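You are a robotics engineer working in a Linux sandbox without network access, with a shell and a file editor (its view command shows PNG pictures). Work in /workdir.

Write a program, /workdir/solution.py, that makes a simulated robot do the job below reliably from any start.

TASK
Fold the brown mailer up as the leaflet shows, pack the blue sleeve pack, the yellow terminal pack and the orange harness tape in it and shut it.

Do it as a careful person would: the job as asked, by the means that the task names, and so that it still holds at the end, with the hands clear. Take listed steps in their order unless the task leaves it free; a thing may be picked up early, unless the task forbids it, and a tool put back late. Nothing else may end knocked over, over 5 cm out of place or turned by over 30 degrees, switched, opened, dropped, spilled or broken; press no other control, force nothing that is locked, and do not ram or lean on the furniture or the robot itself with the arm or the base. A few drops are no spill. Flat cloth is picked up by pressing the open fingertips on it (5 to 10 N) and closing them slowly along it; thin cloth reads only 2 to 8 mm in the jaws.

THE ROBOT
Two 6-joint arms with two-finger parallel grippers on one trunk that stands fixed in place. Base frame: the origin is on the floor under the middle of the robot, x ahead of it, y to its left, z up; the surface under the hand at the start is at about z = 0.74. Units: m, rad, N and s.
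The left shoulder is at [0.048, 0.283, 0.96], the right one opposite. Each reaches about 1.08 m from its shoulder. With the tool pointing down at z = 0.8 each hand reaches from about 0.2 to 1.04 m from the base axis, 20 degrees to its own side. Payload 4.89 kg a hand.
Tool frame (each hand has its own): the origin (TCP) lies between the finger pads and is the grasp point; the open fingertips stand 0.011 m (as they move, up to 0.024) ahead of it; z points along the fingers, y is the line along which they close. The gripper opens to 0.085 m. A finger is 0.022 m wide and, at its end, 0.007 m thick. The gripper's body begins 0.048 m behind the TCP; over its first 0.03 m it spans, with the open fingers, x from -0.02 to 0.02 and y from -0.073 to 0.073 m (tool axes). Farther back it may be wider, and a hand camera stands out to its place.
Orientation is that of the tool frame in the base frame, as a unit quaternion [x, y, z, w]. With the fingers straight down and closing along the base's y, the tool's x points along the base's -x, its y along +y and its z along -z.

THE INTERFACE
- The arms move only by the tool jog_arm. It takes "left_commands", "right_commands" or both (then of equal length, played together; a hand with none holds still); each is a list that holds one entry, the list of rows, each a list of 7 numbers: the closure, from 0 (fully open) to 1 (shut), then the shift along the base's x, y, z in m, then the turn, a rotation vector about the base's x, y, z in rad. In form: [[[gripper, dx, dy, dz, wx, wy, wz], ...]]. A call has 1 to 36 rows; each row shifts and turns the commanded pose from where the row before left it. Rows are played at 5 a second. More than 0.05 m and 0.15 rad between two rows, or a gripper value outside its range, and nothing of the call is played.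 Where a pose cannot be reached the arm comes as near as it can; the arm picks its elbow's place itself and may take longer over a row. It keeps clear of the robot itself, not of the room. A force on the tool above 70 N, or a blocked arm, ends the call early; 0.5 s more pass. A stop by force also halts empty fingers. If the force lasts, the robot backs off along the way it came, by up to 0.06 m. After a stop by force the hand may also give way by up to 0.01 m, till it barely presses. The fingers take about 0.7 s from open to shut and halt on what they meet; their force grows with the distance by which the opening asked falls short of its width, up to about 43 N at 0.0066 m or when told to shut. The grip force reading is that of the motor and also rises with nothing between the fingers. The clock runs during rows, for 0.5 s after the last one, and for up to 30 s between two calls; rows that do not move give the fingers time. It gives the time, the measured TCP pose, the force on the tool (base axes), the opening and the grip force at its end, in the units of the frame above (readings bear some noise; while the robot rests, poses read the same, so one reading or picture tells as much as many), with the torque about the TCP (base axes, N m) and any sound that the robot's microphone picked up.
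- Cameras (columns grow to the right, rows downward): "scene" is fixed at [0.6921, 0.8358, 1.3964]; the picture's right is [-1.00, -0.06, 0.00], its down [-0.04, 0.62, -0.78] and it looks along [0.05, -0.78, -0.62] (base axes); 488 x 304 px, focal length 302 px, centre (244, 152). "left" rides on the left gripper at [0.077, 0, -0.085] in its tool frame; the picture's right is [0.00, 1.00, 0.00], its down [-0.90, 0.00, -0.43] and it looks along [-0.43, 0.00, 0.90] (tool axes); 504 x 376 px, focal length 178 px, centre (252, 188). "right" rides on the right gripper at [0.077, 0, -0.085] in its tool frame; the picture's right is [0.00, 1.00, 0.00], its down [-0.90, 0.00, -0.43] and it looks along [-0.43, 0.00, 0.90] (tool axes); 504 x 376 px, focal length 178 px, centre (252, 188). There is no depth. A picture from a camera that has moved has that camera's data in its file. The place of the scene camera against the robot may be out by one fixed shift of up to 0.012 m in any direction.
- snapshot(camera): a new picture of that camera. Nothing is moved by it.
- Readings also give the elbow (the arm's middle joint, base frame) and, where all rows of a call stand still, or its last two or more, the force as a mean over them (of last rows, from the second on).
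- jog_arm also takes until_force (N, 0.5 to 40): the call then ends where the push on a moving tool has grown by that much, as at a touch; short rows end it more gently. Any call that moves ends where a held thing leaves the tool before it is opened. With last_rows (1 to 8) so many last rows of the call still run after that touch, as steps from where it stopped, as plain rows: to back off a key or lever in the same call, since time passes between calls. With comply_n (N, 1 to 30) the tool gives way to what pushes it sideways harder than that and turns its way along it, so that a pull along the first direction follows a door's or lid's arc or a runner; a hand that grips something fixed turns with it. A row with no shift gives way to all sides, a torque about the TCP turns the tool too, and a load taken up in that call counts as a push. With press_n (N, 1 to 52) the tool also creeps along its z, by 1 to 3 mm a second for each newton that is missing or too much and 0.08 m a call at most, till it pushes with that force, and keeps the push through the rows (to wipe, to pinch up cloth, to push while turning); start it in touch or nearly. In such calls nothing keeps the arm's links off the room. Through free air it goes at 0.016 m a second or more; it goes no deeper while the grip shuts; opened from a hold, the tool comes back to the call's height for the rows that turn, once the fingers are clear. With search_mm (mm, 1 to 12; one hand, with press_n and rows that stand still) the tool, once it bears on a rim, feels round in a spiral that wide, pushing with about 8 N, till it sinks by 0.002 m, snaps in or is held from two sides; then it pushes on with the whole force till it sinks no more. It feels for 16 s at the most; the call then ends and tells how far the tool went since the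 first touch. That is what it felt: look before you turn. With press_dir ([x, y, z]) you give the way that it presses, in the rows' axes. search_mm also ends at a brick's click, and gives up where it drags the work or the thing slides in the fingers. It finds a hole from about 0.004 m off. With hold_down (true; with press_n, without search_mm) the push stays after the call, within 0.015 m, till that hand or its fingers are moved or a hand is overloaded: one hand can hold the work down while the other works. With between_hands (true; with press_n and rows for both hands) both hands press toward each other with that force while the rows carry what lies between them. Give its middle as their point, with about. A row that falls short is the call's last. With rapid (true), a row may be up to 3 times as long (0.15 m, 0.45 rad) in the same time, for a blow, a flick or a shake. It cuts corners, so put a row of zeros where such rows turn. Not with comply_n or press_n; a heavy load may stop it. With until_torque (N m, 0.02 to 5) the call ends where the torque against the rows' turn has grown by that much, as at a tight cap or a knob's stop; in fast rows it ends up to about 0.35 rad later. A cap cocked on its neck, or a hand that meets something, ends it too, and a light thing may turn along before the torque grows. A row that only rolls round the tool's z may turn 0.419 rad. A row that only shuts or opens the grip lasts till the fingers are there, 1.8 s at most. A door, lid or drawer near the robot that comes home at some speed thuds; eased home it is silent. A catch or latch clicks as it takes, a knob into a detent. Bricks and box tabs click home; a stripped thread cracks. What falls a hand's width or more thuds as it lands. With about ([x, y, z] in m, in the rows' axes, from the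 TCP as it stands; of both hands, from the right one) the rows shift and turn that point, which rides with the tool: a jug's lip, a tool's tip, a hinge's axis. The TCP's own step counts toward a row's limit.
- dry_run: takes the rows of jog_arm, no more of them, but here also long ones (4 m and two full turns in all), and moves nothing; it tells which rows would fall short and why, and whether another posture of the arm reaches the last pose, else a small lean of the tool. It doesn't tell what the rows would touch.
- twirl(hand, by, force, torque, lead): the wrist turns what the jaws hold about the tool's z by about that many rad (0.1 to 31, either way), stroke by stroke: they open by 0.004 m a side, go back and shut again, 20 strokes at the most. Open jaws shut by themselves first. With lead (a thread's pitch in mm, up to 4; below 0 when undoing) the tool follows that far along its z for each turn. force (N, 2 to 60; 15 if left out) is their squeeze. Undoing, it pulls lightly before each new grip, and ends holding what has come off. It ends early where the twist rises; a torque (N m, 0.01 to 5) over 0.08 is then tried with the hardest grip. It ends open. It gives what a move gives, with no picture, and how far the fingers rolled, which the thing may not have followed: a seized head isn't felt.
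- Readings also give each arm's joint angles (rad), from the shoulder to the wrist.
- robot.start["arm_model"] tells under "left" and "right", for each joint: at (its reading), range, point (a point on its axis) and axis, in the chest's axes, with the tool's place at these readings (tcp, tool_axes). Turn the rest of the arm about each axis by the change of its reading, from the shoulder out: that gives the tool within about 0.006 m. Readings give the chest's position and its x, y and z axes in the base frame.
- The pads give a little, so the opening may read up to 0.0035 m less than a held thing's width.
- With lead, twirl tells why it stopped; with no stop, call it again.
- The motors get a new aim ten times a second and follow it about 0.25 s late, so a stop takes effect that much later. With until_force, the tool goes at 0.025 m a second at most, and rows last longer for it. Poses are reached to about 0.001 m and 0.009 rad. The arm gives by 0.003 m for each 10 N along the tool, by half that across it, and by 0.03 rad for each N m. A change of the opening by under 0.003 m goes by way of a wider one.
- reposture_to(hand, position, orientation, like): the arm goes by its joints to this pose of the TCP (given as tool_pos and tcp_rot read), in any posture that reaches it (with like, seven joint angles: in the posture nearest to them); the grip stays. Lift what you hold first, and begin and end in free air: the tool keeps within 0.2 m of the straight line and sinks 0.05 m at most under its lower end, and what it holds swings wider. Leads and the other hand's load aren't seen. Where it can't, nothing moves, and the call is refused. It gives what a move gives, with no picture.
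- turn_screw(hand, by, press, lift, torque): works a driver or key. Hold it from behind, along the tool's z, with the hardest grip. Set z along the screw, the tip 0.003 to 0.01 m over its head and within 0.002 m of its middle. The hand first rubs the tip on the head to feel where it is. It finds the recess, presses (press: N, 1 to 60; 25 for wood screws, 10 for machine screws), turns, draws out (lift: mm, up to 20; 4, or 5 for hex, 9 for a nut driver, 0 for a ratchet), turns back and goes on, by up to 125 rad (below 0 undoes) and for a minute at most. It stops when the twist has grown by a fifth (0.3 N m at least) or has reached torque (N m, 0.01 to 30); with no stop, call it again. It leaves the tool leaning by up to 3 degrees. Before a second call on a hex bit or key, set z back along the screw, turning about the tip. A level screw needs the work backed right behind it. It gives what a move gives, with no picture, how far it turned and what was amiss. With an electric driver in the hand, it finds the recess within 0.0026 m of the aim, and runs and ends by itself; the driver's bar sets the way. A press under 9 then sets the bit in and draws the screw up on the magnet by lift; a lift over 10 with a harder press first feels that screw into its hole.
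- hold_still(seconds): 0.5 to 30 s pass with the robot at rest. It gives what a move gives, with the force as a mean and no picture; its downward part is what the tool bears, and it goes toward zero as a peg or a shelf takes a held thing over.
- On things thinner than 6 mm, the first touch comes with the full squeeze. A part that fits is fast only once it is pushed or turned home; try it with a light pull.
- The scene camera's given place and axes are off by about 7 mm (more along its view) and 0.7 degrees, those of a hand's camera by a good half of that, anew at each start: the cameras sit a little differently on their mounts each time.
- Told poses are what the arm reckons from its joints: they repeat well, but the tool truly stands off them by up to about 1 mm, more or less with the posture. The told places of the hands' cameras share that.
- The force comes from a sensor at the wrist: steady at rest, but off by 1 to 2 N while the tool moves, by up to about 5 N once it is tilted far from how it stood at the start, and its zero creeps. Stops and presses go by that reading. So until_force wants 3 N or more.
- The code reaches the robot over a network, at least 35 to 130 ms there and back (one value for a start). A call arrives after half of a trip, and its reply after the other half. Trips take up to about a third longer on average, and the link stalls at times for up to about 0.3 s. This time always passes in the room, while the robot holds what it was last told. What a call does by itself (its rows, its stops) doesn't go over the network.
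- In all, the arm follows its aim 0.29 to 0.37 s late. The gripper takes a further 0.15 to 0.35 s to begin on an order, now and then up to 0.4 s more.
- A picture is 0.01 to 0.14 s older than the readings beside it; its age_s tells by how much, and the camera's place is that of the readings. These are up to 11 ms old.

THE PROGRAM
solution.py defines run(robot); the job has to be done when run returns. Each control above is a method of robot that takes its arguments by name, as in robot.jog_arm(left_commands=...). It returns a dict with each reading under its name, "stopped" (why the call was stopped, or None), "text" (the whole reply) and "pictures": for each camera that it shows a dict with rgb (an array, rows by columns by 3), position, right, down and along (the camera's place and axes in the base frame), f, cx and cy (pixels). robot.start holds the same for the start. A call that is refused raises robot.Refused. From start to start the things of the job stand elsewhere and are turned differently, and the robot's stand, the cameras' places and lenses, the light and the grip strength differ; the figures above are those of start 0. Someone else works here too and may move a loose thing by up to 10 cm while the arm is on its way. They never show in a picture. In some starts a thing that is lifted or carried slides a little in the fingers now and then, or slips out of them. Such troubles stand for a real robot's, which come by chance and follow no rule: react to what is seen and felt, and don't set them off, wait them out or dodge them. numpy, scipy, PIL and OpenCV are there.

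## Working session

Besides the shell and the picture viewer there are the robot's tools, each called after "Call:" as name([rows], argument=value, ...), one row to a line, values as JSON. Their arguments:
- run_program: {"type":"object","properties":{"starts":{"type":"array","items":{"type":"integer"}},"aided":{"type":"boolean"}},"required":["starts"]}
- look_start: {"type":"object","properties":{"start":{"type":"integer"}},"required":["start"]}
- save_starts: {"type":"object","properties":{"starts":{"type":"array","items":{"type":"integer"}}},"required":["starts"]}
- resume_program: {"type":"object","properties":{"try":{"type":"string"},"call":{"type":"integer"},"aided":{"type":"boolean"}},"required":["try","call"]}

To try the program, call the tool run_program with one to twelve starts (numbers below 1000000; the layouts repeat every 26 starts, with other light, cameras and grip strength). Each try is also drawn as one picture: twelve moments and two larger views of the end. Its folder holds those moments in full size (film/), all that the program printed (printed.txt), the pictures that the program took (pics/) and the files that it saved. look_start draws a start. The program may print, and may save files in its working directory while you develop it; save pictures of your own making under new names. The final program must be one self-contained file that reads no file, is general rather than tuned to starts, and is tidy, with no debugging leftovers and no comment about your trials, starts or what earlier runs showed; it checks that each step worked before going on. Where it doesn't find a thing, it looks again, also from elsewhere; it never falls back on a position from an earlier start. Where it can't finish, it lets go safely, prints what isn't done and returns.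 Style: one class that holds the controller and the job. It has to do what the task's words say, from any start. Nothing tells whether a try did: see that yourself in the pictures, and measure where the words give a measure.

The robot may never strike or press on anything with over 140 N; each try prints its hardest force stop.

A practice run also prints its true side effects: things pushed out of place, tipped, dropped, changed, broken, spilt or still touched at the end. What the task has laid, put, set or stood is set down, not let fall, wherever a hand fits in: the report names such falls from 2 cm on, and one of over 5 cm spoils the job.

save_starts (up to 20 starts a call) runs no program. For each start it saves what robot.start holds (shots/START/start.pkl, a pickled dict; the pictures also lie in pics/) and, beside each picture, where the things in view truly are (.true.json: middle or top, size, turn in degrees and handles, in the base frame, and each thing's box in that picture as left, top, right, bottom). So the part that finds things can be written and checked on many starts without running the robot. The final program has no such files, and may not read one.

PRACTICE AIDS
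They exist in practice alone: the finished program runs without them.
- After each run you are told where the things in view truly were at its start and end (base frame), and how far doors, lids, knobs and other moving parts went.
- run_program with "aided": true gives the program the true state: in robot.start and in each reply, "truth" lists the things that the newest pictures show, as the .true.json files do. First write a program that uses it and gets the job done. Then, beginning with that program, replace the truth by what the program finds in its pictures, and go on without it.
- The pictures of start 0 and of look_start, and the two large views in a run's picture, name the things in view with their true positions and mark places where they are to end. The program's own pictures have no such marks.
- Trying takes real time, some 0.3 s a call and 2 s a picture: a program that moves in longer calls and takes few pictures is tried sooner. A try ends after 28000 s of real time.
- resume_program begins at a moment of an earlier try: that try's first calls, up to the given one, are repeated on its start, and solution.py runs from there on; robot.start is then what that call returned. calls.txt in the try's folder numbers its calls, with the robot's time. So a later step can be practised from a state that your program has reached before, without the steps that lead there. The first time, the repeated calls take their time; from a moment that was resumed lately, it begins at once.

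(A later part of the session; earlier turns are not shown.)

```bash
cd /workdir && sed -n 1,520p core.py
```

```text
"""Folds a roll-end mailer, packs three things in it and shuts it.

Lengths are in mm and angles in degrees. The mailer's frame has its origin on the table under
the middle of the floor panel, x toward the lid, y to the left and z up.
"""
import re
from collections import namedtuple
from functools import partial

import cv2
import numpy as np
from scipy.ndimage import gaussian_filter1d
from scipy.optimize import least_squares
from scipy.spatial.transform import Rotation

LEFT, RIGHT = 1, -1
NAME = {LEFT: "left", RIGHT: "right"}
OPEN = 85.0
CARD = 3.2
UPRIGHT = 10  # the least pitch that keeps a hand's body off the raised lid
ARM_LENGTH = 803.0  # upper arm and forearm, nearly stretched
DOWN = [0, 0, -1]

Pose = namedtuple("Pose", "tip axes gap")  # middle of the fingertips, tool axes, opening
View = namedtuple("View", "hand rgb place axes focal centre")  # a white-balanced picture
# solids: convex parts of known shape; rim: how far in from the outline it is coloured; screens: parts that only hide
Thing = namedtuple("Thing", "name hues solids rim width screens", defaults=[()])


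class Failed(Exception):
    """A step did not work and could not be mended."""


def sin(a):
    return np.sin(np.radians(a))


def cos(a):
    return np.cos(np.radians(a))


def wrapped(angle):
    return (angle + 180) % 360 - 180


def turn(axis, angle):
    return Rotation.from_rotvec(np.radians(angle) * np.asarray(axis, float)).as_matrix()


def yawed(angle):
    return turn((0, 0, 1), angle)


def tool_axes(lean=0.0, toward=0.0, roll=0.0):
    """Fingers down, rolled about the vertical, then the wrist leant toward a compass angle."""
    return turn((-sin(toward), cos(toward), 0), lean) @ yawed(roll) @ np.diag([-1.0, 1.0, -1.0])


def tip_length(gap):
    """How far the fingertips stand ahead of the TCP: the fingers swing on 57.5 mm links."""
    return np.sqrt(57.5 ** 2 - (gap / 2 - 5.6) ** 2) - 33.0


def tcp(pose):
    return pose.tip - pose.axes[:, 2] * tip_length(pose.gap)


def lattice(xs, ys, z):
    return np.stack(np.meshgrid(xs, ys, z, indexing="ij"), -1)[:, :, 0]


def prism(outline, height):
    return np.array([(x, y, z) for x, y in outline for z in (0, height)], float)


def slab(front, back, half_width, height=3):
    return prism([(x, y) for x in (front, back) for y in (-half_width, half_width)], height)


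def pair(*outline):
    """A panel on the mailer's left and its twin on the right."""
    return [prism(outline, 3) * (1, side, 1) for side in NAME]


def hinged(solids, x, angle):
    """Panels raised about the crease at x."""
    return [(solid - (x, 0, 1.5)) @ turn((0, np.sign(x), 0), angle) + (x, 0, 1.5) for solid in solids]


STRIPS = [slab(-52, 52, 164.4), slab(-48.5, 48.5, 171.2), slab(-9, 9, 242.5),
          *pair((-48.5, 171.2), (48.5, 171.2), (45, 240), (-45, 240))]
EARS = pair((54.5, 90), (54.5, 136.4), (104, 136.4), (120, 110), (120, 90))
WINGS = pair((126, 82), (127, 92), (131, 103), (138, 114), (149, 128), (168, 143), (193, 143), (215, 82))
FRONT = [slab(-122, -51.5, 90), *(ear * (-1, 1, 1) for ear in EARS)]
BACK = [slab(51.5, 122.3, 90), *EARS, slab(122.3, 221.9, 82), *WINGS,
        *pair((221.9, 0), (221.9, 77), (268, 77), (280, 71), (286, 58), (286, 0))]
LID_NOTCH = np.array([(127.6, 122), (131.6, 142)])  # where a fingertip sits, and where it enters
EAR_NOTCH = np.array([(-64.5, 142), (-78, 153)])

BLANK = Thing("brown mailer", (26.5, 40), STRIPS + FRONT + BACK, 60, 3)
LID_LIFTED = BLANK._replace(solids=STRIPS + FRONT, screens=hinged(BACK, 51.5, 26))
FRONT_RAISED = BLANK._replace(solids=STRIPS, screens=hinged(BACK, 51.5, 22) + hinged(FRONT, -51.5, 82))
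TRAY = BLANK._replace(solids=[slab(-53, 53, 90, 72), slab(-52, 52, 94.7, 73)], screens=hinged(BACK[3:], 51.5, 90))
YELLOW = Thing("yellow terminal pack", (42, 64), [slab(-40, 40, 25, 16)], 6, 50)
TAPE = Thing("orange harness tape", (6, 25.5), [prism([(27 * cos(a), 27 * sin(a)) for a in range(0, 360, 15)], 16)], 9, 54)
BLUE = Thing("blue sleeve pack", (210, 245), [slab(-50, 50, 26, 16)], 6, 52)
ITEMS = (YELLOW, TAPE, BLUE)  # as they are stacked, from the floor up


class MailerPacker:
    def __init__(self, robot):
        self.robot = robot
        self.reading = robot.start
        self.table_z = 740.0
        self.box = np.zeros(3)
        self.aim = {hand: self.measured(hand) for hand in NAME}
        self.pressing = set()
        self.strained = set()
        self.clicks = 0
        self.holder = None
        self.mount = {hand: np.zeros(6) for hand in NAME}
        self.edge = None
        self.borders = []
        self.places = {}

    # ---------------------------------------------------------------- moving

    def read(self, reply):
        self.reading = reply
        self.clicks += bool(re.search("heard:.*click", reply["text"]))

    def measured(self, hand):
        name = NAME[hand]
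        axes = Rotation.from_quat(self.reading[name + "_tcp_rot"]).as_matrix()
        gap = float(np.clip(1000 * self.reading[name + "_grip_width"], 0, OPEN))
        return Pose(1000 * np.array(self.reading[name + "_tool_pos"]) + axes[:, 2] * tip_length(gap), axes, gap)

    def force(self, hand):
        return np.array(self.reading[NAME[hand] + "_force"])

    def resync(self, hand):
        """Takes the measured pose as the one that the next rows start from."""
        now, gap = self.measured(hand), self.aim[hand].gap
        tip = now.tip + now.axes[:, 2] * (tip_length(gap) - tip_length(now.gap))
        self.aim[hand] = Pose(tip, now.axes, gap)

    @staticmethod
    def row(a, b):
        shift = tcp(b) - tcp(a)
        spin = Rotation.from_matrix(b.axes @ a.axes.T).as_rotvec()
        return [float(v) for v in (np.clip(1 - b.gap / OPEN, 0, 1), *(shift / 1000), *spin)]

    @staticmethod
    def between(a, b, part):
        spin = Rotation.from_matrix(b.axes @ a.axes.T).as_rotvec()
        axes = Rotation.from_rotvec(spin * part).as_matrix() @ a.axes
        return Pose(a.tip + (b.tip - a.tip) * part, axes, a.gap + (b.gap - a.gap) * part)

    def move(self, paths, step=35.0, laden=False, **options):
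        """Leads hands through their poses, leg by leg together; True if a touch stopped them."""
        legs = max(len(path) for path in paths.values())
        track = {hand: [self.aim[hand]] for hand in paths}
        for leg in range(legs):
            ends = {hand: (track[hand][-1], path[min(leg, len(path) - 1)]) for hand, path in paths.items()}
            count = 1
            for a, b in ends.values():
                spin = Rotation.from_matrix(b.axes @ a.axes.T).magnitude()
                need = max(np.linalg.norm(b.tip - a.tip) / step, spin / 0.14, abs(b.gap - a.gap) / 22)
                count = max(count, int(np.ceil(need)))
            for hand, (a, b) in ends.items():
                track[hand] += [self.between(a, b, (i + 1) / count) for i in range(count)]
        total = len(next(iter(track.values())))
        for first in range(1, total, 36):
            commands = {}
            for hand in track:
                poses = [self.aim[hand]] + track[hand][first:first + 36]
                commands[NAME[hand] + "_commands"] = [[self.row(a, b) for a, b in zip(poses, poses[1:])]]
                self.aim[hand] = poses[-1]
            self.read(self.robot.jog_arm(**commands, **options))
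            stopped = self.reading["stopped"]
            miss = max(np.linalg.norm(tcp(self.measured(hand)) - tcp(self.aim[hand])) for hand in track)
            if stopped or "press_n" in options or "out of reach" in self.reading["text"]:
                for hand in track:
                    self.resync(hand)
                    self.strained.add(hand)
            elif any(np.linalg.norm(self.force(hand)) < 4 for hand in self.strained & set(track)):
                self.settle()
            if stopped and "left the tool" in stopped and not laden:
                rest = min(first + int(re.search(r"row (\d+)", stopped).group(1)), total) - 1
                return self.move({hand: track[hand][rest:] for hand in track}, 1.01 * step, **options)
            if stopped and ("left the tool" in stopped or "until_force" in options):
                return True
            if stopped or (miss > 25 and "press_n" not in options):
                raise Failed("an arm was held up on its way")
        return False

    def settle(self):
        """Lets the arms come to rest; where a hand then bears no load, it stands at its commanded pose."""
        self.read(self.robot.hold_still(seconds=0.6))
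        for hand in NAME:
            if np.linalg.norm(self.force(hand)) < 4:
                self.resync(hand)
                self.strained.discard(hand)

    def placed(self, points, place):
        """Points of a thing that lies on the table at a place (x, y, yaw), in the base frame."""
        return np.asarray(points) @ yawed(place[2]).T + (place[0], place[1], self.table_z)

    def world(self, x, y, z):
        return self.placed((x, y, z), self.box)

    def local(self, point):
        return yawed(-self.box[2]) @ (point - self.world(0, 0, 0))

    def at(self, hand, x, y, z, lean=0.0, toward=90.0, roll=0.0, gap=0.0):
        """A pose in the mailer's frame, given for the left hand and mirrored for the right."""
        axes = yawed(self.box[2]) @ tool_axes(lean, hand * toward, hand * roll)
        return self.within_reach(hand, Pose(self.world(x, hand * y, z), axes, gap))

    def shifted(self, hand, x=0.0, y=0.0, z=0.0):
        return self.aim[hand]._replace(tip=self.aim[hand].tip + yawed(self.box[2]) @ (x, hand * y, z))

    def hold(self, hand, x, y, lean=25.0, toward=90.0, roll=0.0, newtons=25):
        """Pins the card to the table with the shut fingertips."""
        z = 3 + 11 * sin(lean)
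        self.move({hand: [self.at(hand, x, y, z + 30, lean, toward, roll), self.at(hand, x, y, z + 5, lean, toward, roll)]})
        self.move({hand: [self.at(hand, x, y, z + 1, lean, toward, roll)] * 7}, press_n=newtons, press_dir=DOWN, hold_down=True)
        self.pressing.add(hand)
        self.note("hold")

    def pinch(self, hand, pose, layers):
        """Shuts the jaws on so many layers of card."""
        self.move({hand: [pose] * 4})
        if abs(self.measured(hand).gap - layers * CARD) > CARD / 2:
            self.settle()
        if abs(self.measured(hand).gap - layers * CARD) > CARD / 2:
            raise Failed("the jaws read %.1f mm on %d layers of card" % (self.measured(hand).gap, layers))

    def unhold(self, hand):
        self.move({hand: [self.shifted(hand, z=35)]}, step=12)
        self.pressing.discard(hand)

    def note(self, what):
        pass

    # ---------------------------------------------------------------- seeing

    def look(self, hands=NAME):
        self.settle()
        return [self.view(hand, self.robot.snapshot(camera=NAME[hand])["pictures"][NAME[hand]]) for hand in hands]

    @staticmethod
    def view(hand, picture):
        """Takes the brightest of the grey pixels, which show the table, for white."""
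        rgb = cv2.GaussianBlur(np.asarray(picture["rgb"], np.float32), (0, 0), 0.6)
        pixels = rgb[::4, ::4].reshape(-1, 3)
        grey = pixels[np.ptp(pixels, axis=1) <= 0.22 * pixels.max(1)]
        white = np.median(grey[grey.sum(1) >= np.percentile(grey.sum(1), 80)], 0)
        axes = np.column_stack([picture[key] for key in ("right", "down", "along")])
        centre = np.array([picture["cx"], picture["cy"]]) - 0.5
        return View(hand, rgb / (white + 1) + 0.03, 1000 * np.array(picture["position"]), axes, picture["f"], centre)

    def camera(self, view):
        """Where a camera truly was: its told place, corrected for how it sits on its mount."""
        mount = self.mount[view.hand]
        return view.place + view.axes @ mount[:3], view.axes @ turn(mount[3:], 1)

    def project(self, view, points):
        place, axes = self.camera(view)
        seen = (points - place) @ axes
        return view.centre + view.focal * seen[..., :2] / np.maximum(seen[..., 2:], 1)

    def cast(self, place, rays):
        """Where rays from a camera meet the table."""
        return place + rays * (self.table_z - place[2]) / np.minimum(rays[:, 2:], -1e-3)

    @staticmethod
    def colours(view, pixels):
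        """Hue, saturation and brightness at a grid of pixels; beyond the picture all is black."""
        pixels = np.clip(pixels, -9, 9999).astype(np.float32)
        hue, saturation, value = cv2.split(cv2.cvtColor(cv2.remap(view.rgb, pixels, None, cv2.INTER_LINEAR), cv2.COLOR_RGB2HSV))
        return hue, saturation, value

    def tint(self, view, pixels, thing):
        """How strongly pixels show a thing's colour, and which are not hidden by a black gripper."""
        hue, saturation, value = self.colours(view, pixels)
        clear = value > 0.27
        return saturation * clear * np.clip(0.5 + np.minimum(hue - thing.hues[0], thing.hues[1] - hue) / 3, 0, 1), clear

    def shows(self, views, thing, xs, ys, z):
        """The share of a level patch, between limits in the mailer's frame, that is seen in a thing's colour."""
        grid = self.placed(lattice(np.linspace(*xs, 25), np.linspace(*ys, 25), z), self.box)
        tint, clear = np.concatenate([self.tint(view, self.project(view, grid), thing) for view in views], 1)
        self.note("shows %s %s %s: %.2f of %.2f" % (xs, ys, z, np.sum(tint > 0.16) / max(np.sum(clear), 1), np.mean(clear)))
        return np.sum(tint > 0.16) / max(np.sum(clear), 1)

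    def search(self, views, thing):
        """Tries a thing's shape at every place and turn on a map of its colour; gives the best place."""
        height, size = thing.solids[0][:, 2].max(), max(np.linalg.norm(solid, axis=1).max() for solid in thing.solids)
        cell = 5.0 if size > 100 else 2.5
        grid = lattice(np.arange(350, 1250, cell), np.arange(-950, 950, cell), self.table_z + height)
        votes, weights = 0.0, 1e-9
        for view in views:
            tint, clear = self.tint(view, self.project(view, grid), thing)
            weight = clear * (view.place[2] - self.table_z) / np.linalg.norm(grid - view.place, axis=2) ** 3
            votes, weights = votes + weight * np.clip(tint / 0.1 - 1, 0, 1), weights + weight
        half = int((size + 25) / cell)
        chart = np.pad(votes / weights * (self.inland(grid) > -size), half).astype(np.float32)
        best = (-1.0, None)
        for yaw in range(-180, 180, 4) if size > 100 else range(-90, 90, 10):
            shape = np.zeros((2 * half + 1,) * 2, np.uint8)
            for solid in thing.solids:
                cv2.fillConvexPoly(shape, cv2.convexHull(np.int32(np.round((solid @ yawed(yaw).T)[:, 1::-1] / cell + half))), 1)
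            inward, outward = (cell * cv2.distanceTransform(mask, cv2.DIST_L2, 3) for mask in (shape, 1 - shape))
            rim, around = (inward > 0) & (inward <= thing.rim), (outward > 9) & (outward <= 24)
            scores = cv2.matchTemplate(chart, np.float32(rim / rim.sum() - around / around.sum()), cv2.TM_CCORR)
            if scores.max() > best[0]:
                best = (scores.max(), np.array([*grid[np.unravel_index(scores.argmax(), scores.shape)][:2], yaw]))
        return best[1]

    def silhouette(self, view, thing, place):
        """Points of a thing on its outline as a camera sees it, with the outward way on the table."""
        eye, _ = self.camera(view)
        points, normals, hulls = [], [], []
        for index, solid in enumerate((*thing.solids, *thing.screens)):
            shadow = self.cast(eye, self.placed(solid, place) - eye)
            order = cv2.convexHull(np.float32(shadow[:, :2]), returnPoints=False)[:, 0]
            ways = np.cross(shadow[np.roll(order, -1)] - shadow[order], (0, 0, 1))
            ways /= np.linalg.norm(ways, axis=1, keepdims=True)
            hulls.append((ways, np.sum(ways * shadow[order], 1)))
            for a, b, way in zip(solid[order], solid[np.roll(order, -1)], ways):
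                count = int(np.linalg.norm(b - a) / 4) * (index < len(thing.solids))
                points += [a + (b - a) * (i + 0.5) / count for i in range(count)]
                normals += [way] * count
        points, normals = np.array(points), np.array(normals)
        shadow, free = self.cast(eye, self.placed(points, place) - eye), np.ones(len(points), bool)
        for ways, limits in hulls:
            for margin in (1, 7):
                free &= ((shadow + margin * normals) @ ways.T > limits).any(1)
        return points[free], shadow[free], normals[free]

    def edges(self, view, thing, place, reach):
        """Pairs a thing's outline with the edges of its colour nearby; also counts the points in sight."""
        points, shadow, normals = self.silhouette(view, thing, place)
        pixels = self.project(view, shadow)
        across = (self.project(view, shadow + np.cross(normals, (0, 0, 1))) - pixels) @ ((0, -1), (1, 0))
        across /= np.linalg.norm(across, axis=1, keepdims=True)
        scale = np.sum((self.project(view, shadow + normals) - pixels) * across, 1)
        steps = np.arange(-30, 30.1, 0.5)
        tint, clear = self.tint(view, pixels[:, None] + steps[:, None] * across[:, None], thing)
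        fall = -gaussian_filter1d(tint, 2, axis=1, order=1)
        likely = (np.roll(tint, 3, 1) > 0.16) & (np.roll(tint, -6, 1) < 0.1) & np.roll(clear, -6, 1) & np.roll(clear, -10, 1)
        likely &= (np.abs(steps) <= np.minimum(reach * scale[:, None] + 1.5, 24)) & (fall >= np.roll(fall, 1, 1)) & (fall > np.roll(fall, -1, 1))
        hit = np.flatnonzero(likely.any(1))
        peak = (fall * likely)[hit].argmax(1)
        before, top, after = (fall[hit, peak + i] for i in (-1, 0, 1))
        found = pixels[hit] + (steps[peak] + 0.25 * (after - before) / (2 * top - before - after + 1e-9))[:, None] * across[hit]
        rays = np.column_stack([(found - view.centre) / view.focal, np.ones(len(hit))])
        return (view, points[hit], rays, normals[hit] * scale[hit, None]), max(clear[:, np.abs(steps) <= 5].all(1).sum(), 0.3 * len(points))

    def fit(self, views, thing, guess, reaches=(12, 5, 2), calibrate=False):
        """Lays a thing's outline on its edges; gives its place and the share of the outline that fits."""
        def misses(values):
            if calibrate:
                self.mount = {LEFT: values[3:9], RIGHT: values[9:]}
            result = []
            for view, points, rays, normals in matches:
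                eye, axes = self.camera(view)
                apart = self.cast(eye, rays @ axes.T) - self.cast(eye, self.placed(points, values) - eye)
                result.append(np.sum(apart * normals, 1))
            return np.concatenate(result)

        start = np.concatenate([guess, np.zeros(12 * calibrate)])
        doubt = np.array([10, 10, 5] + [4, 4, 4, 0.4, 0.4, 0.4] * 2 * calibrate)
        values = start
        for reach in reaches:
            matches, in_sight = zip(*(self.edges(view, thing, values, reach) for view in views))
            values = least_squares(lambda v: np.concatenate([misses(v), (v - start) / doubt]), values,
                                   loss="soft_l1" if reach > 5 else "cauchy", f_scale=0.7, x_scale=doubt, max_nfev=25).x
        self.last_fit = (matches, misses(values))
        return values[:3], np.sum(np.abs(misses(values)) < 1.5) / max(sum(in_sight), 30)

    def table_end(self, views, origin, headings, span):
        """Where the bright table ends, going from origin: a place on that edge, facing outward."""
        out = np.arange(0, 900, 2.0)
        grid = lattice(out, np.linspace(-span, span, 41), 0).swapaxes(0, 1)
        best = (0.2 * len(views), None)
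        for yaw in headings:
            total = 0.0
            for view in views:
                _, saturation, value = self.colours(view, self.project(view, self.placed(grid, (*origin, yaw))))
                fall = -gaussian_filter1d(np.maximum(value * (1 - saturation), 0.3), 1.5, axis=1, order=1)
                total = total + np.mean(np.tanh(10 * fall) * (np.roll(value, -6, 1) > 0.2) * (np.roll(saturation, 4, 1) < 0.1), 0)
            if total.max() > best[0]:
                best = (total.max(), np.array([*self.placed((out[total.argmax()], 0, 0), (*origin, yaw))[:2], yaw]))
        return best[1]

    def inland(self, points):
        """How far points are within those of the table's edges that were seen."""
        distance = np.full(points.shape[:-1], np.inf)
        for border in self.borders:
            distance = np.minimum(distance, (border[:2] - points[..., :2]) @ (cos(border[2]), sin(border[2])))
        return distance

    def above(self, hand, x, y, z, roll=0.0):
        return Pose(np.array([x, y, self.table_z + z]), tool_axes(roll=hand * roll), 0.0)

    def overview(self, thing):
        """Looks for a thing from high up, from one place after another; gives its place and the views."""
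        for x, y, roll in ((680, 220, 0), (600, 400, 0), (760, 260, -90)):
            self.move({hand: [self.aim[hand]._replace(tip=np.array([*self.aim[hand].tip[:2], max(self.aim[hand].tip[2], self.table_z + 130)])),
                              self.above(hand, x, hand * y, 320, roll)] for hand in NAME})
            views = self.look()
            place, share = self.fit(views, thing, self.search(views, thing), (20, 10, 5))
            self.note("overview %s %s %.2f" % (thing.name, place, share))
            if share > 0.35:
                return place, views
        raise Failed("the %s is nowhere to be seen" % thing.name)

    def survey(self):
        """Finds everything. Views of the blank with the wrists turned tell how the cameras are mounted."""
        for _ in range(3):
            self.mount = {hand: np.zeros(6) for hand in NAME}
            self.box, wide = self.overview(BLANK)
            x, y = np.clip(self.world(50, 0, 0)[:2], (650, -220), (780, 220))
            views = list(wide)
            for apart, z, roll in ((150, 220, -90), (130, 140, -170)):
                self.move({hand: [self.above(hand, x, y + hand * apart, z, roll)] for hand in NAME})
                views += self.look()
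            self.move({hand: [self.above(hand, x, y + hand * 150, 200, -90), self.resting(hand)] for hand in NAME})
            self.box, share = self.fit(views, BLANK, self.box, (14, 8, 4, 2), calibrate=True)
            self.edge = self.table_end(wide, (900, y), np.arange(168, 192, 0.5), 300)
            self.note("surveyed %.2f %s" % (share, self.edge))
            if share > 0.8 and self.edge is not None:
                break
        else:
            raise Failed("the blank and the table's edge could not be measured")
        ends = [self.table_end(wide, self.placed((-150, 0, 0), self.edge)[:2], [self.edge[2] + 90 * side], 130) for side in NAME]
        self.borders = [self.edge] + [end for end in ends if end is not None]
        for item in ITEMS:
            place, share = self.fit(wide, item, self.search(wide, item))
            self.places[item.name] = place if share > 0.35 else self.overview(item)[0]

    def relocate(self, thing, hands=NAME):
        """Measures again where the mailer is, also if it has been moved; gives the views."""
        for _ in range(2):
            views = self.look(hands)
            place, share = self.fit(views, thing, self.box)
            if share < 0.6:
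                guesses = [self.box + (x, y, 0) for x in range(-105, 106, 35) for y in range(-105, 106, 35) if np.hypot(x, y) < 120]
                place, share = max([(place, share)] + [self.fit(views, thing, guess, (25, 25, 12, 5, 2)) for guess in guesses], key=lambda found: found[1])
            if share > 0.45:
                self.box = place
                self.note("relocated %.2f" % share)
                return views
        raise Failed("the mailer is not where it should be, or out of shape")

    # ---------------------------------------------------------------- handling the contents

    def resting(self, hand):
        return self.above(hand, 640, hand * 320, 160)

    def from_shoulder(self, hand, point):
        model = self.robot.start["arm_model"][NAME[hand]]
        return point - 1000 * (np.array(self.robot.start["chest position"]) + model["point"][0])

    def bearing(self, hand, point):
        way = self.from_shoulder(hand, point)
        return np.degrees(np.arctan2(way[1], way[0]))

    def reaches(self, hand, pose):
        """The wrist lies 242 behind the TCP and 133 beside the arm's plane; its first link is 100 long."""
        wrist = self.from_shoulder(hand, tcp(pose) - 242 * pose.axes[:, 2])
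        out = np.linalg.norm(wrist[:2])
        link = np.array([-pose.axes[2, 2], pose.axes[:2, 2] @ wrist[:2] / out])
        return np.linalg.norm((np.sqrt(out ** 2 - 133 ** 2), wrist[2]) - 100 * link / np.linalg.norm(link)) < ARM_LENGTH

    def within_reach(self, hand, pose):
        """The pose, with the wrist leant toward the shoulder as far as the arm's length demands."""
        bearing = self.bearing(hand, pose.tip)
        for lean in range(36):
            leant = pose._replace(axes=turn((sin(bearing), -cos(bearing), 0), lean) @ pose.axes)
            if self.reaches(hand, leant):
                break
        return leant

    def on_item(self, item, place, pitch, tilt=0.0, z=0.0, play=-8.0):
        """Jaws across an item's middle, pitched about their closing line and tilted sideways."""
        axes = yawed(place[2]) @ turn((1, 0, 0), tilt) @ tool_axes(pitch, 180)
        z += max(4.5 if item is BLUE else 2.5, 1 + (item.width + max(play, 0)) / 2 * abs(sin(tilt))) + 11 * sin(pitch)
        return Pose(self.placed((0, 0, z), place), axes, min(item.width + play, OPEN))

    def grip_for(self, hand, item, place):
        """The least leant grip within a hand's reach, as place, pitch and tilt; None if there is none."""
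        bearing = self.bearing(hand, self.placed((0, 0, 0), place))
        yaw = bearing if item is TAPE else bearing + wrapped(2 * (place[2] - bearing)) / 2
        for tilt in np.copysign((0, 6, 11), bearing - yaw):
            for pitch in (UPRIGHT, 18, 26, 34):
                grip = (np.array([*place[:2], yaw]), pitch, tilt)
                if self.reaches(hand, self.on_item(item, *grip)):
                    return grip
        return None

    def holds(self, hand, item):
        return abs(self.measured(hand).gap + 1 - item.width) < 4.5

    def hover(self, hand, item):
        """Looks at an item from just above; True if it lies where it was thought to."""
        grip = self.grip_for(hand, item, self.places[item.name])
        self.move({hand: [self.resting(hand), self.on_item(item, *grip, z=65, play=OPEN)], -hand: [self.resting(-hand)]})
        views = self.look([hand])
        place, share = self.fit(views, item, self.search(views, item))
        self.note("hover %s %s %.2f" % (item.name, place, share))
        if share < 0.6:
            self.move({hand: [self.resting(hand)]})
            place = self.overview(item)[0]
        self.places[item.name] = place
        return share >= 0.6 and np.linalg.norm(place[:2] - grip[0][:2]) < 15 and (item is TAPE or abs(sin(place[2] - grip[0][2])) < 0.25)

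    def pick(self, hand, item, grip):
```

```bash
cd /workdir && sed -n 520,830p core.py
```

```text
    def pick(self, hand, item, grip):
        """Takes an item from the table; False if the fingers met something or came up without it."""
        up = self.on_item(item, *grip, z=65, play=20)
        self.move({hand: [self.on_item(item, *grip, z=18, play=20)]})
        if not self.move({hand: [self.on_item(item, *grip, play=20)]}, until_force=8):
            self.move({hand: [self.on_item(item, *grip, play=play) for play in (12, 6, 0, -8, -8, -8, -8)]})
            self.note("gripped")
            if self.holds(hand, item) and self.bring(hand, item, [self.on_item(item, *grip, z=25)], step=10):
                return True
        self.move({hand: [self.aim[hand]._replace(gap=up.gap)] * 4 + [up, self.resting(hand)]})
        return False

    def bring(self, hand, item, path, **options):
        self.move({hand: path}, laden=True, **options)
        return self.holds(hand, item)

    def set_down(self, hand, item, grip, z):
        """Lowers an item till it bears on what is under it, and lets go; True if it was held till then."""
        held = self.bring(hand, item, [self.on_item(item, *grip, z=z + 14)], step=15)
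        self.note("low")
        held = held and self.bring(hand, item, [self.on_item(item, *grip, z=z - 3)], step=2, until_force=4)
        self.note("down")
        self.move({hand: [self.measured(hand)._replace(gap=item.width + 6.0)] * 5})
        self.note("let go")
        self.move({hand: [self.on_item(item, *grip, z=95, play=6)]}, step=20)
        return held

    def hands_for(self, item):
        """The hands that reach an item, with their grips, the nearer hand first."""
        place = self.places[item.name]
        grips = [(hand, self.grip_for(hand, item, place)) for hand in sorted(NAME, key=lambda hand: -hand * place[1])]
        if not any(grip for _, grip in grips):
            raise Failed("the %s is out of reach" % item.name)
        return [(hand, grip) for hand, grip in grips if grip]

    def room(self, shapes):
        """Gives a function that tells how far points on the table are from the nearest of some shapes."""
        free = np.ones((320, 440), np.uint8)
        def cells(points):
            return np.int32(np.clip(np.round(points[..., :2] / 5) + (0, 220), 0, (319, 439)))
        for shape in shapes:
            cv2.fillConvexPoly(free, cv2.convexHull(cells(shape)[:, ::-1]), 0)
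        distance = 5 * cv2.distanceTransform(free, cv2.DIST_L2, 5)
        return lambda points: distance[tuple(np.moveaxis(cells(points), -1, 0))]

    def work_area(self):
        """What the blank sweeps on its way to the table's edge, and the hands while they fold it."""
        stops = [self.box] + [goal for goal, _ in self.route()]
        shapes = [self.placed(solid, a + (b - a) * part) for a, b in zip(stops, stops[1:])
                  for part in np.linspace(0, 1, 12) for solid in (*BLANK.solids, slab(110, 150, 155))]
        return shapes + [self.placed(zone, stops[-1]) for zone in (slab(0, 105, 370), slab(0, 500, 170), slab(200, 275, 115) + (0, 115, 0))]

    def parking_place(self, hand, item):
        """The nearest free place outside the work area that a hand reaches with ease, or None."""
        others = [self.placed(other.solids[0], self.places[other.name]) for other in ITEMS if other is not item]
        spots = np.array([(x, hand * y, self.table_z) for x in range(500, 950, 10) for y in range(200, 620, 10)])
        needed = spots[:, None] + [(x, y, 0) for x in (-1, 0, 1) * item.solids[0][:, :1].max(0) for y in (-35, 0, 35)]
        clear = np.minimum(self.room(self.work_area() + others)(needed), self.inland(needed))
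        cost = np.linalg.norm(spots[:, :2] - self.places[item.name][:2], axis=1) - 8 * np.minimum(clear.min(1), 45)
        for index in np.argsort(cost):
            if clear[index].min() >= 20 and self.reaches(hand, Pose(spots[index], tool_axes(), 0.0)):
                return np.array([*spots[index, :2], 0.0])
        return None

    def in_the_way(self):
        """The items that lie in the work area, or too far off for the grip that packing needs."""
        room = self.room(self.work_area())
        return [item for item in ITEMS if self.hands_for(item)[0][1][1:] != (UPRIGHT, 0)
                or room(self.placed(np.vstack([item.solids[0] * (part, 1, 1) for part in (1, 0.5, 0)]), self.places[item.name])).min() < 15]

    def park(self, item):
        """One try at moving an item out of the way."""
        for hand, _ in self.hands_for(item):
            spot = self.parking_place(hand, item)
            if spot is not None:
                grip = self.hover(hand, item) and self.grip_for(hand, item, self.places[item.name])
                if grip and self.pick(hand, item, grip):
                    if self.bring(hand, item, [self.on_item(item, spot, *grip[1:], z=25)], step=25):
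                        self.set_down(hand, item, (spot, *grip[1:]), 0)
                    self.places[item.name] = np.array([*self.aim[hand].tip[:2], 0.0])
                    self.move({hand: [self.shifted(hand, z=40), self.resting(hand)]})
                return
        raise Failed("there is no room to put the %s aside" % item.name)

    def pack(self, item, z):
        """Lays an item in the middle of the mailer, on the stack that has reached this height."""
        for _ in range(10):
            hand, grip = self.hands_for(item)[0]
            if grip[1] > 18 or grip[2]:
                self.park(item)
                continue
            grip = self.hover(hand, item) and self.grip_for(hand, item, self.places[item.name])
            if not grip or not self.pick(hand, item, grip):
                continue
            # The long pack only fits across the mailer; the hand then leans away from the upright lid.
            yaw, tilt, x = (-90 * hand, 5 * hand, -6) if item is BLUE else (0, 0, 0)
            def inside(x, y=0.0, yaw=yaw):
                return np.array([*self.world(x, hand * y, 0)[:2], self.box[2] + yaw]), grip[1], tilt
            if self.bring(hand, item, [self.on_item(item, *inside(-20, 290, yaw / 2), z=30)], step=25):
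                self.look_into_tray(-hand)
                way_in = [self.on_item(item, *inside(-25, y), z=88) for y in (170, 0)] + [self.on_item(item, *inside(x - 4), z=76)]
                if self.bring(hand, item, way_in, step=20):
                    self.set_down(hand, item, inside(x), z)
            self.move({hand: [self.shifted(hand, z=max(100 - self.local(self.aim[hand].tip)[2], 0))]})
            views = self.look_into_tray(hand)
            if self.in_tray(views, item, z):
                return
            self.places[item.name] = self.overview(item)[0]
        raise Failed("the %s could not be packed" % item.name)

    def look_into_tray(self, hand):
        self.move({hand: [self.at(hand, -35, 70, 150, roll=-90)]})
        views = self.relocate(TRAY, [hand])
        self.move({hand: [self.at(hand, -35, 220, 150, roll=-90), self.resting(hand)]})
        return views

    def in_tray(self, views, item, z):
        grid = self.placed(lattice(np.arange(-48, 49), np.arange(-80, 81), z + 8), self.box)
        area = max(np.sum(self.tint(view, self.project(view, grid), item)[0] > 0.25) for view in views)
        place, share = self.fit(views, item._replace(solids=[item.solids[0] + (0, 0, z)]), self.box + (0, 0, 90 * (item is BLUE)))
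        self.note("packed %d %s %.2f" % (area, place - self.box, share))
        return area > 300

    # ---------------------------------------------------------------- placing the blank

    def route(self):
        """The moves that leave the blank with its front wall out over the table's edge: goals, and a notch for each hand."""
        def on_table(inward, y, yaw):
            x = self.edge[0] - (y - self.edge[1]) * np.tan(np.radians(self.edge[2])) - inward / cos(self.edge[2])
            return np.array([x, y, self.box[2] + yaw - askew])
        askew = wrapped(self.box[2] - self.edge[2] + 180)
        side = LEFT if askew > 0 else RIGHT
        moves = [(on_table(165, -30 * side, 90 * side), {-side: EAR_NOTCH * (1, side), side: LID_NOTCH * (1, -side)}),
                 (on_table(110, -20 * side, 25 * side), {-side: EAR_NOTCH * (1, -side), side: LID_NOTCH * (1, side)}),
                 (on_table(25, -20, 0), {hand: LID_NOTCH * (1, hand) for hand in NAME})]
        return moves[int(abs(askew) < 105) + int(abs(askew) < 55):]

    def place_blank(self):
        """Clears the work area and brings the blank to the table's edge, looking afresh after each move."""
        for _ in range(20):
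            (goal, notches), blockers = self.route()[0], self.in_the_way()
            if blockers:
                self.park(blockers[0])
                if self.in_the_way():
                    continue
            elif np.all(np.abs(goal - self.box) < (5, 15, 2.5)):
                return
            else:
                self.slide_blank(goal, notches)
            self.box, views = self.overview(BLANK)
            for item in ITEMS:
                place, share = self.fit(views, item, self.search(views, item))
                self.places[item.name] = place if share > 0.35 else self.overview(item)[0]
        raise Failed("the blank could not be brought to the table's edge")

    def slide_blank(self, goal, notches):
        """Puts a fingertip in a notch on either side of the blank and leads it over the table."""
        flip = 180 * (cos((self.box[2] + goal[2]) / 2) < 0)
        def finger(hand, out, z):
            seat, mouth = notches[hand]
            pose = self.within_reach(hand, Pose(self.world(*(seat + (mouth - seat) * out), z), tool_axes(roll=self.box[2] + flip), 0.0))
            return pose._replace(tip=pose.tip + (0, 0, np.abs(pose.axes[2, :2]) @ (11, 4.3)))
        expected = self.box
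        self.move({hand: [self.resting(hand), finger(hand, 1, 70)] for hand in NAME})
        self.relocate(BLANK)
        if np.abs(self.box - expected).max() > 10:
            return
        if min(self.inland(finger(hand, 1, 0).tip) for hand in NAME) < 0:
            raise Failed("the blank hangs too far over the table's edge")
        self.move({hand: [finger(hand, 1, 8)] for hand in NAME})
        self.move({hand: [finger(hand, 1, 1)] * 8 for hand in NAME}, step=4, press_n=6, press_dir=DOWN)
        low = {hand: self.aim[hand].tip[2] - finger(hand, 1, 0).tip[2] for hand in NAME}
        self.note("touched")
        start, paths = self.box, {hand: [finger(hand, out, low[hand]) for out in (0.55, 0.25, 0)] for hand in NAME}
        for part in np.linspace(0, 1, 13)[1:]:
            self.box = start + (goal - start) * part
            for hand in NAME:
                paths[hand].append(finger(hand, 0, low[hand]))
        self.move(paths, step=10, press_n=6, press_dir=DOWN)
        self.note("slid")
        self.move({hand: [finger(hand, 0.3, 4), finger(hand, 1, 100)] for hand in NAME}, step=20)

    # ---------------------------------------------------------------- folding

    def behind_lid(self, hand, angle, y=57.0):
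        """Fingertips under the edge of the tuck flap, with the back wall raised by this angle."""
        off = 9 + 21 * max(cos(angle), 0) + 3 * max(-cos(angle), 0)
        x = 51.5 + 192 * cos(angle) + off * sin(angle)
        z = 1.5 + 192 * sin(angle) - off * cos(angle)
        return self.at(hand, x, y, max(z, 12), 52, 90, 0)

    def lift_lid(self):
        a, b = RIGHT, LEFT
        ready = self.behind_lid(b, 0, 100)
        self.move({a: [self.at(a, -105, 35, 100, 10), self.at(a, -105, 35, 12, 10)],
                   b: [ready._replace(tip=ready.tip + (0, 60, 80)), ready._replace(tip=ready.tip + (0, 60, 10))]})
        self.move({a: [self.at(a, -105, 35, -12, 10)]}, step=5)
        self.note("seesaw")
        self.move({b: [ready, self.behind_lid(b, 0)]}, step=15)
        self.move({a: [self.at(a, -105, 35, 15, 10)]}, step=6)
        self.move({a: [self.at(a, -60, 35, 50, 25, 110)]})
        self.hold(a, 33, 5, 25, 110)
        self.move({b: [self.behind_lid(b, angle) for angle in (*range(10, 76, 5), *range(65, 14, -10))] + [self.behind_lid(b, 15, 170)]}, step=25)
        self.note("lid lifted")
        self.move({b: [self.at(b, 150, 210, 110, 30), self.at(b, 20, 120, 160)]})
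        if self.shows(self.relocate(LID_LIFTED, [b]), BLANK, (205, 225), (-175, -160), 0) < 0.5:
            raise Failed("the lid has not come up")

    def at_front(self, hand, x, z, y=28.0):
        return self.at(hand, x, y, z, 42, 160, -20)

    def crease(self, hand, on_wall):
        for _ in range(3):
            self.move({hand: [on_wall(angle) for angle in (100, 115, 130, 140, 146, 150, 153)] + [on_wall(153)] * 12}, step=8)
            self.note("creased")
            pressed = self.force(hand)
            self.move({hand: [on_wall(angle) for angle in (145, 130, 115, 100, 85, 70)]}, step=10)
            if np.linalg.norm(pressed - self.force(hand)) < 3:
                raise Failed("the wall was not felt under the fingers")

    def raise_front_wall(self):
        b = LEFT
        def on_wall(angle):
            off = np.interp(angle, (90, 135, 160), (10, 3, 6))
            return self.at_front(b, -51.5 - 54 * cos(angle) - off * sin(angle), 1.5 + 54 * sin(angle) - off * cos(angle))
        self.move({b: [self.at(b, -60, 150, 110, 30, 130, -20), self.at_front(b, -145, 80), self.at_front(b, -145, -30)]})
        self.move({b: [self.at_front(b, x, z) for x, z in ((-115, -30), (-115, -5), (-108, 15), (-90, 33))] + [on_wall(80)]}, step=7)
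        self.crease(b, on_wall)
        self.move({b: [self.at_front(b, -110, 80)]})
        self.note("front done")

    def raise_back_wall(self):
        a, b = RIGHT, LEFT
        def on_wall(angle):
            return self.at(b, 51.5 + 56 * cos(angle) + 4 * sin(angle), 0, 1.5 + 56 * sin(angle) - 4 * cos(angle), np.interp(angle, (85, 130), (45, 30)), 45, -110)
        self.unhold(a)
        self.move({a: [self.at(a, 10, 60, 60, 25, 90, -30), self.at(a, 15, 153, 50, 35, 90, -90)],
                   b: [self.at(b, -80, 100, 140, 30, 130, -20), self.at(b, 50, 70, 190)]})
        self.hold(a, 15, 153, 35, 90, -90, 30)
        self.relocate(FRONT_RAISED, [b])
        self.move({b: [self.at(b, 150, 240, 130, 45), self.behind_lid(b, 15, 190)]})
        self.move({b: [self.behind_lid(b, angle) for angle in range(15, 131, 5)] + [on_wall(130)]}, step=18)
        self.crease(b, lambda angle: on_wall(max(angle, 85)))
        self.move({b: [self.at(b, 90, 40, 70, 45, 50, -110), self.at(b, 120, 220, 110, 40, 80, -90)]}, step=20)
        self.note("back done")

    def on_front(self, hand, z=45.0, gap=0.0, x=-51.5, y=48.0):
        return self.at(hand, x, y + (z - 45) * 0.4, z, 22, 90, -90, gap)

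    def beside(self, hand):
        return self.at(hand, -50, 220, 150, 30, 90, -90)

    def take_front(self, hand):
        """Takes the front wall in one hand's jaws, from the other hand's."""
        other = -hand
        self.move({hand: [self.beside(hand), self.on_front(hand, 100, 60, -58), self.on_front(hand, 45, 60, -58), self.on_front(hand, gap=10)]})
        if other in self.pressing:
            self.unhold(other)
            self.move({other: [self.beside(other)]})
        self.pinch(hand, self.on_front(hand), 1)
        if self.holder:
            self.move({other: [self.on_front(other, gap=30)] * 3 + [self.on_front(other, 100, 30), self.beside(other)]})
        self.holder = hand
        self.note("front taken")

    def push_home(self):
        """Slides the mailer by its front wall till all of its floor is on the table."""
        self.box = np.array([max(660, self.box[0] + 40), 0, self.edge[2] - 180])
        self.move({self.holder: [self.on_front(self.holder)]}, step=15)
        self.note("carried")

    def fold_ears(self, b):
        """Sweeps a fingertip round the crease of each ear on one side, till the ear lies on its wall."""
        def round_crease(angle, radius):
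            off = np.interp(angle, (140, 170), (12, 9))
            return 53 - radius * sin(angle) + off * cos(angle), 90 + radius * cos(angle) + off * sin(angle)
        def back(angle, radius=33.0, z=28.0):
            toward = np.interp(angle, (-10, 60, 140), (70, 135, 165))
            return self.at(b, *round_crease(angle, radius), z, np.interp(angle, (20, 80, 140), (52, 38, 22)), toward, toward - 180)
        def front(angle, radius=33.0, z=40.0):
            x, y = round_crease(angle, radius)
            return self.at(b, 3 - x, y, z, 15, 90, 0)
        for _ in range(2):
            self.move({b: [self.at(b, 0, 240, 90, 40, 90, -90), back(-30, 110, 50), back(-30)]})
            self.move({b: [back(angle) for angle in range(-20, 181, 10)] + [back(180)] * 4}, step=8)
            self.note("back ear")
            self.move({b: [back(150), back(130, z=40), back(130, z=85), front(60, z=90), front(-30, z=90), front(-30)]}, step=20)
            self.move({b: [front(angle) for angle in range(-20, 171, 10)] + [front(170)] * 4}, step=8)
            self.note("front ear")
            self.move({b: [front(150), front(130, z=50), front(130, z=85), self.at(b, -30, 160, 100, 30, 90, -30)]}, step=20)
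            views = self.look_at_side(b)
            if all(self.shows(views, BLANK, (x, x), (105 * b, 125 * b), 50) < 0.5 for x in (-53, 53)):
                return
        raise Failed("an ear on the %s still stands out" % NAME[b])

    def look_at_side(self, hand):
        self.move({hand: [self.at(hand, 0, 130, 150, roll=-90)]})
        views = self.look([hand])
        self.move({hand: [self.beside(hand)]})
        return views

    def square_back_wall(self, b):
        """Pushes the back wall upright again; its crease gives as the ears are folded."""
        back = lambda x, y: self.at(b, x, y, 50, 45, 45, -110)
        self.move({b: [self.at(b, 0, 290, 90, 45, 90, -50), self.at(b, 110, 270, 90, 45, 70, -90), back(110, 180), back(105, 60), back(85, 30)]})
        self.move({b: [back(58, 30)] * 4}, step=6)
        self.note("back squared")
        self.move({b: [back(105, 60), back(110, 180), self.at(b, 100, 280, 80, 40, 80, -60)]})
        self.note("squared")

    def straddle(self, hand, y, z, lean=50.0, gap=0.0, x=-14.0):
```

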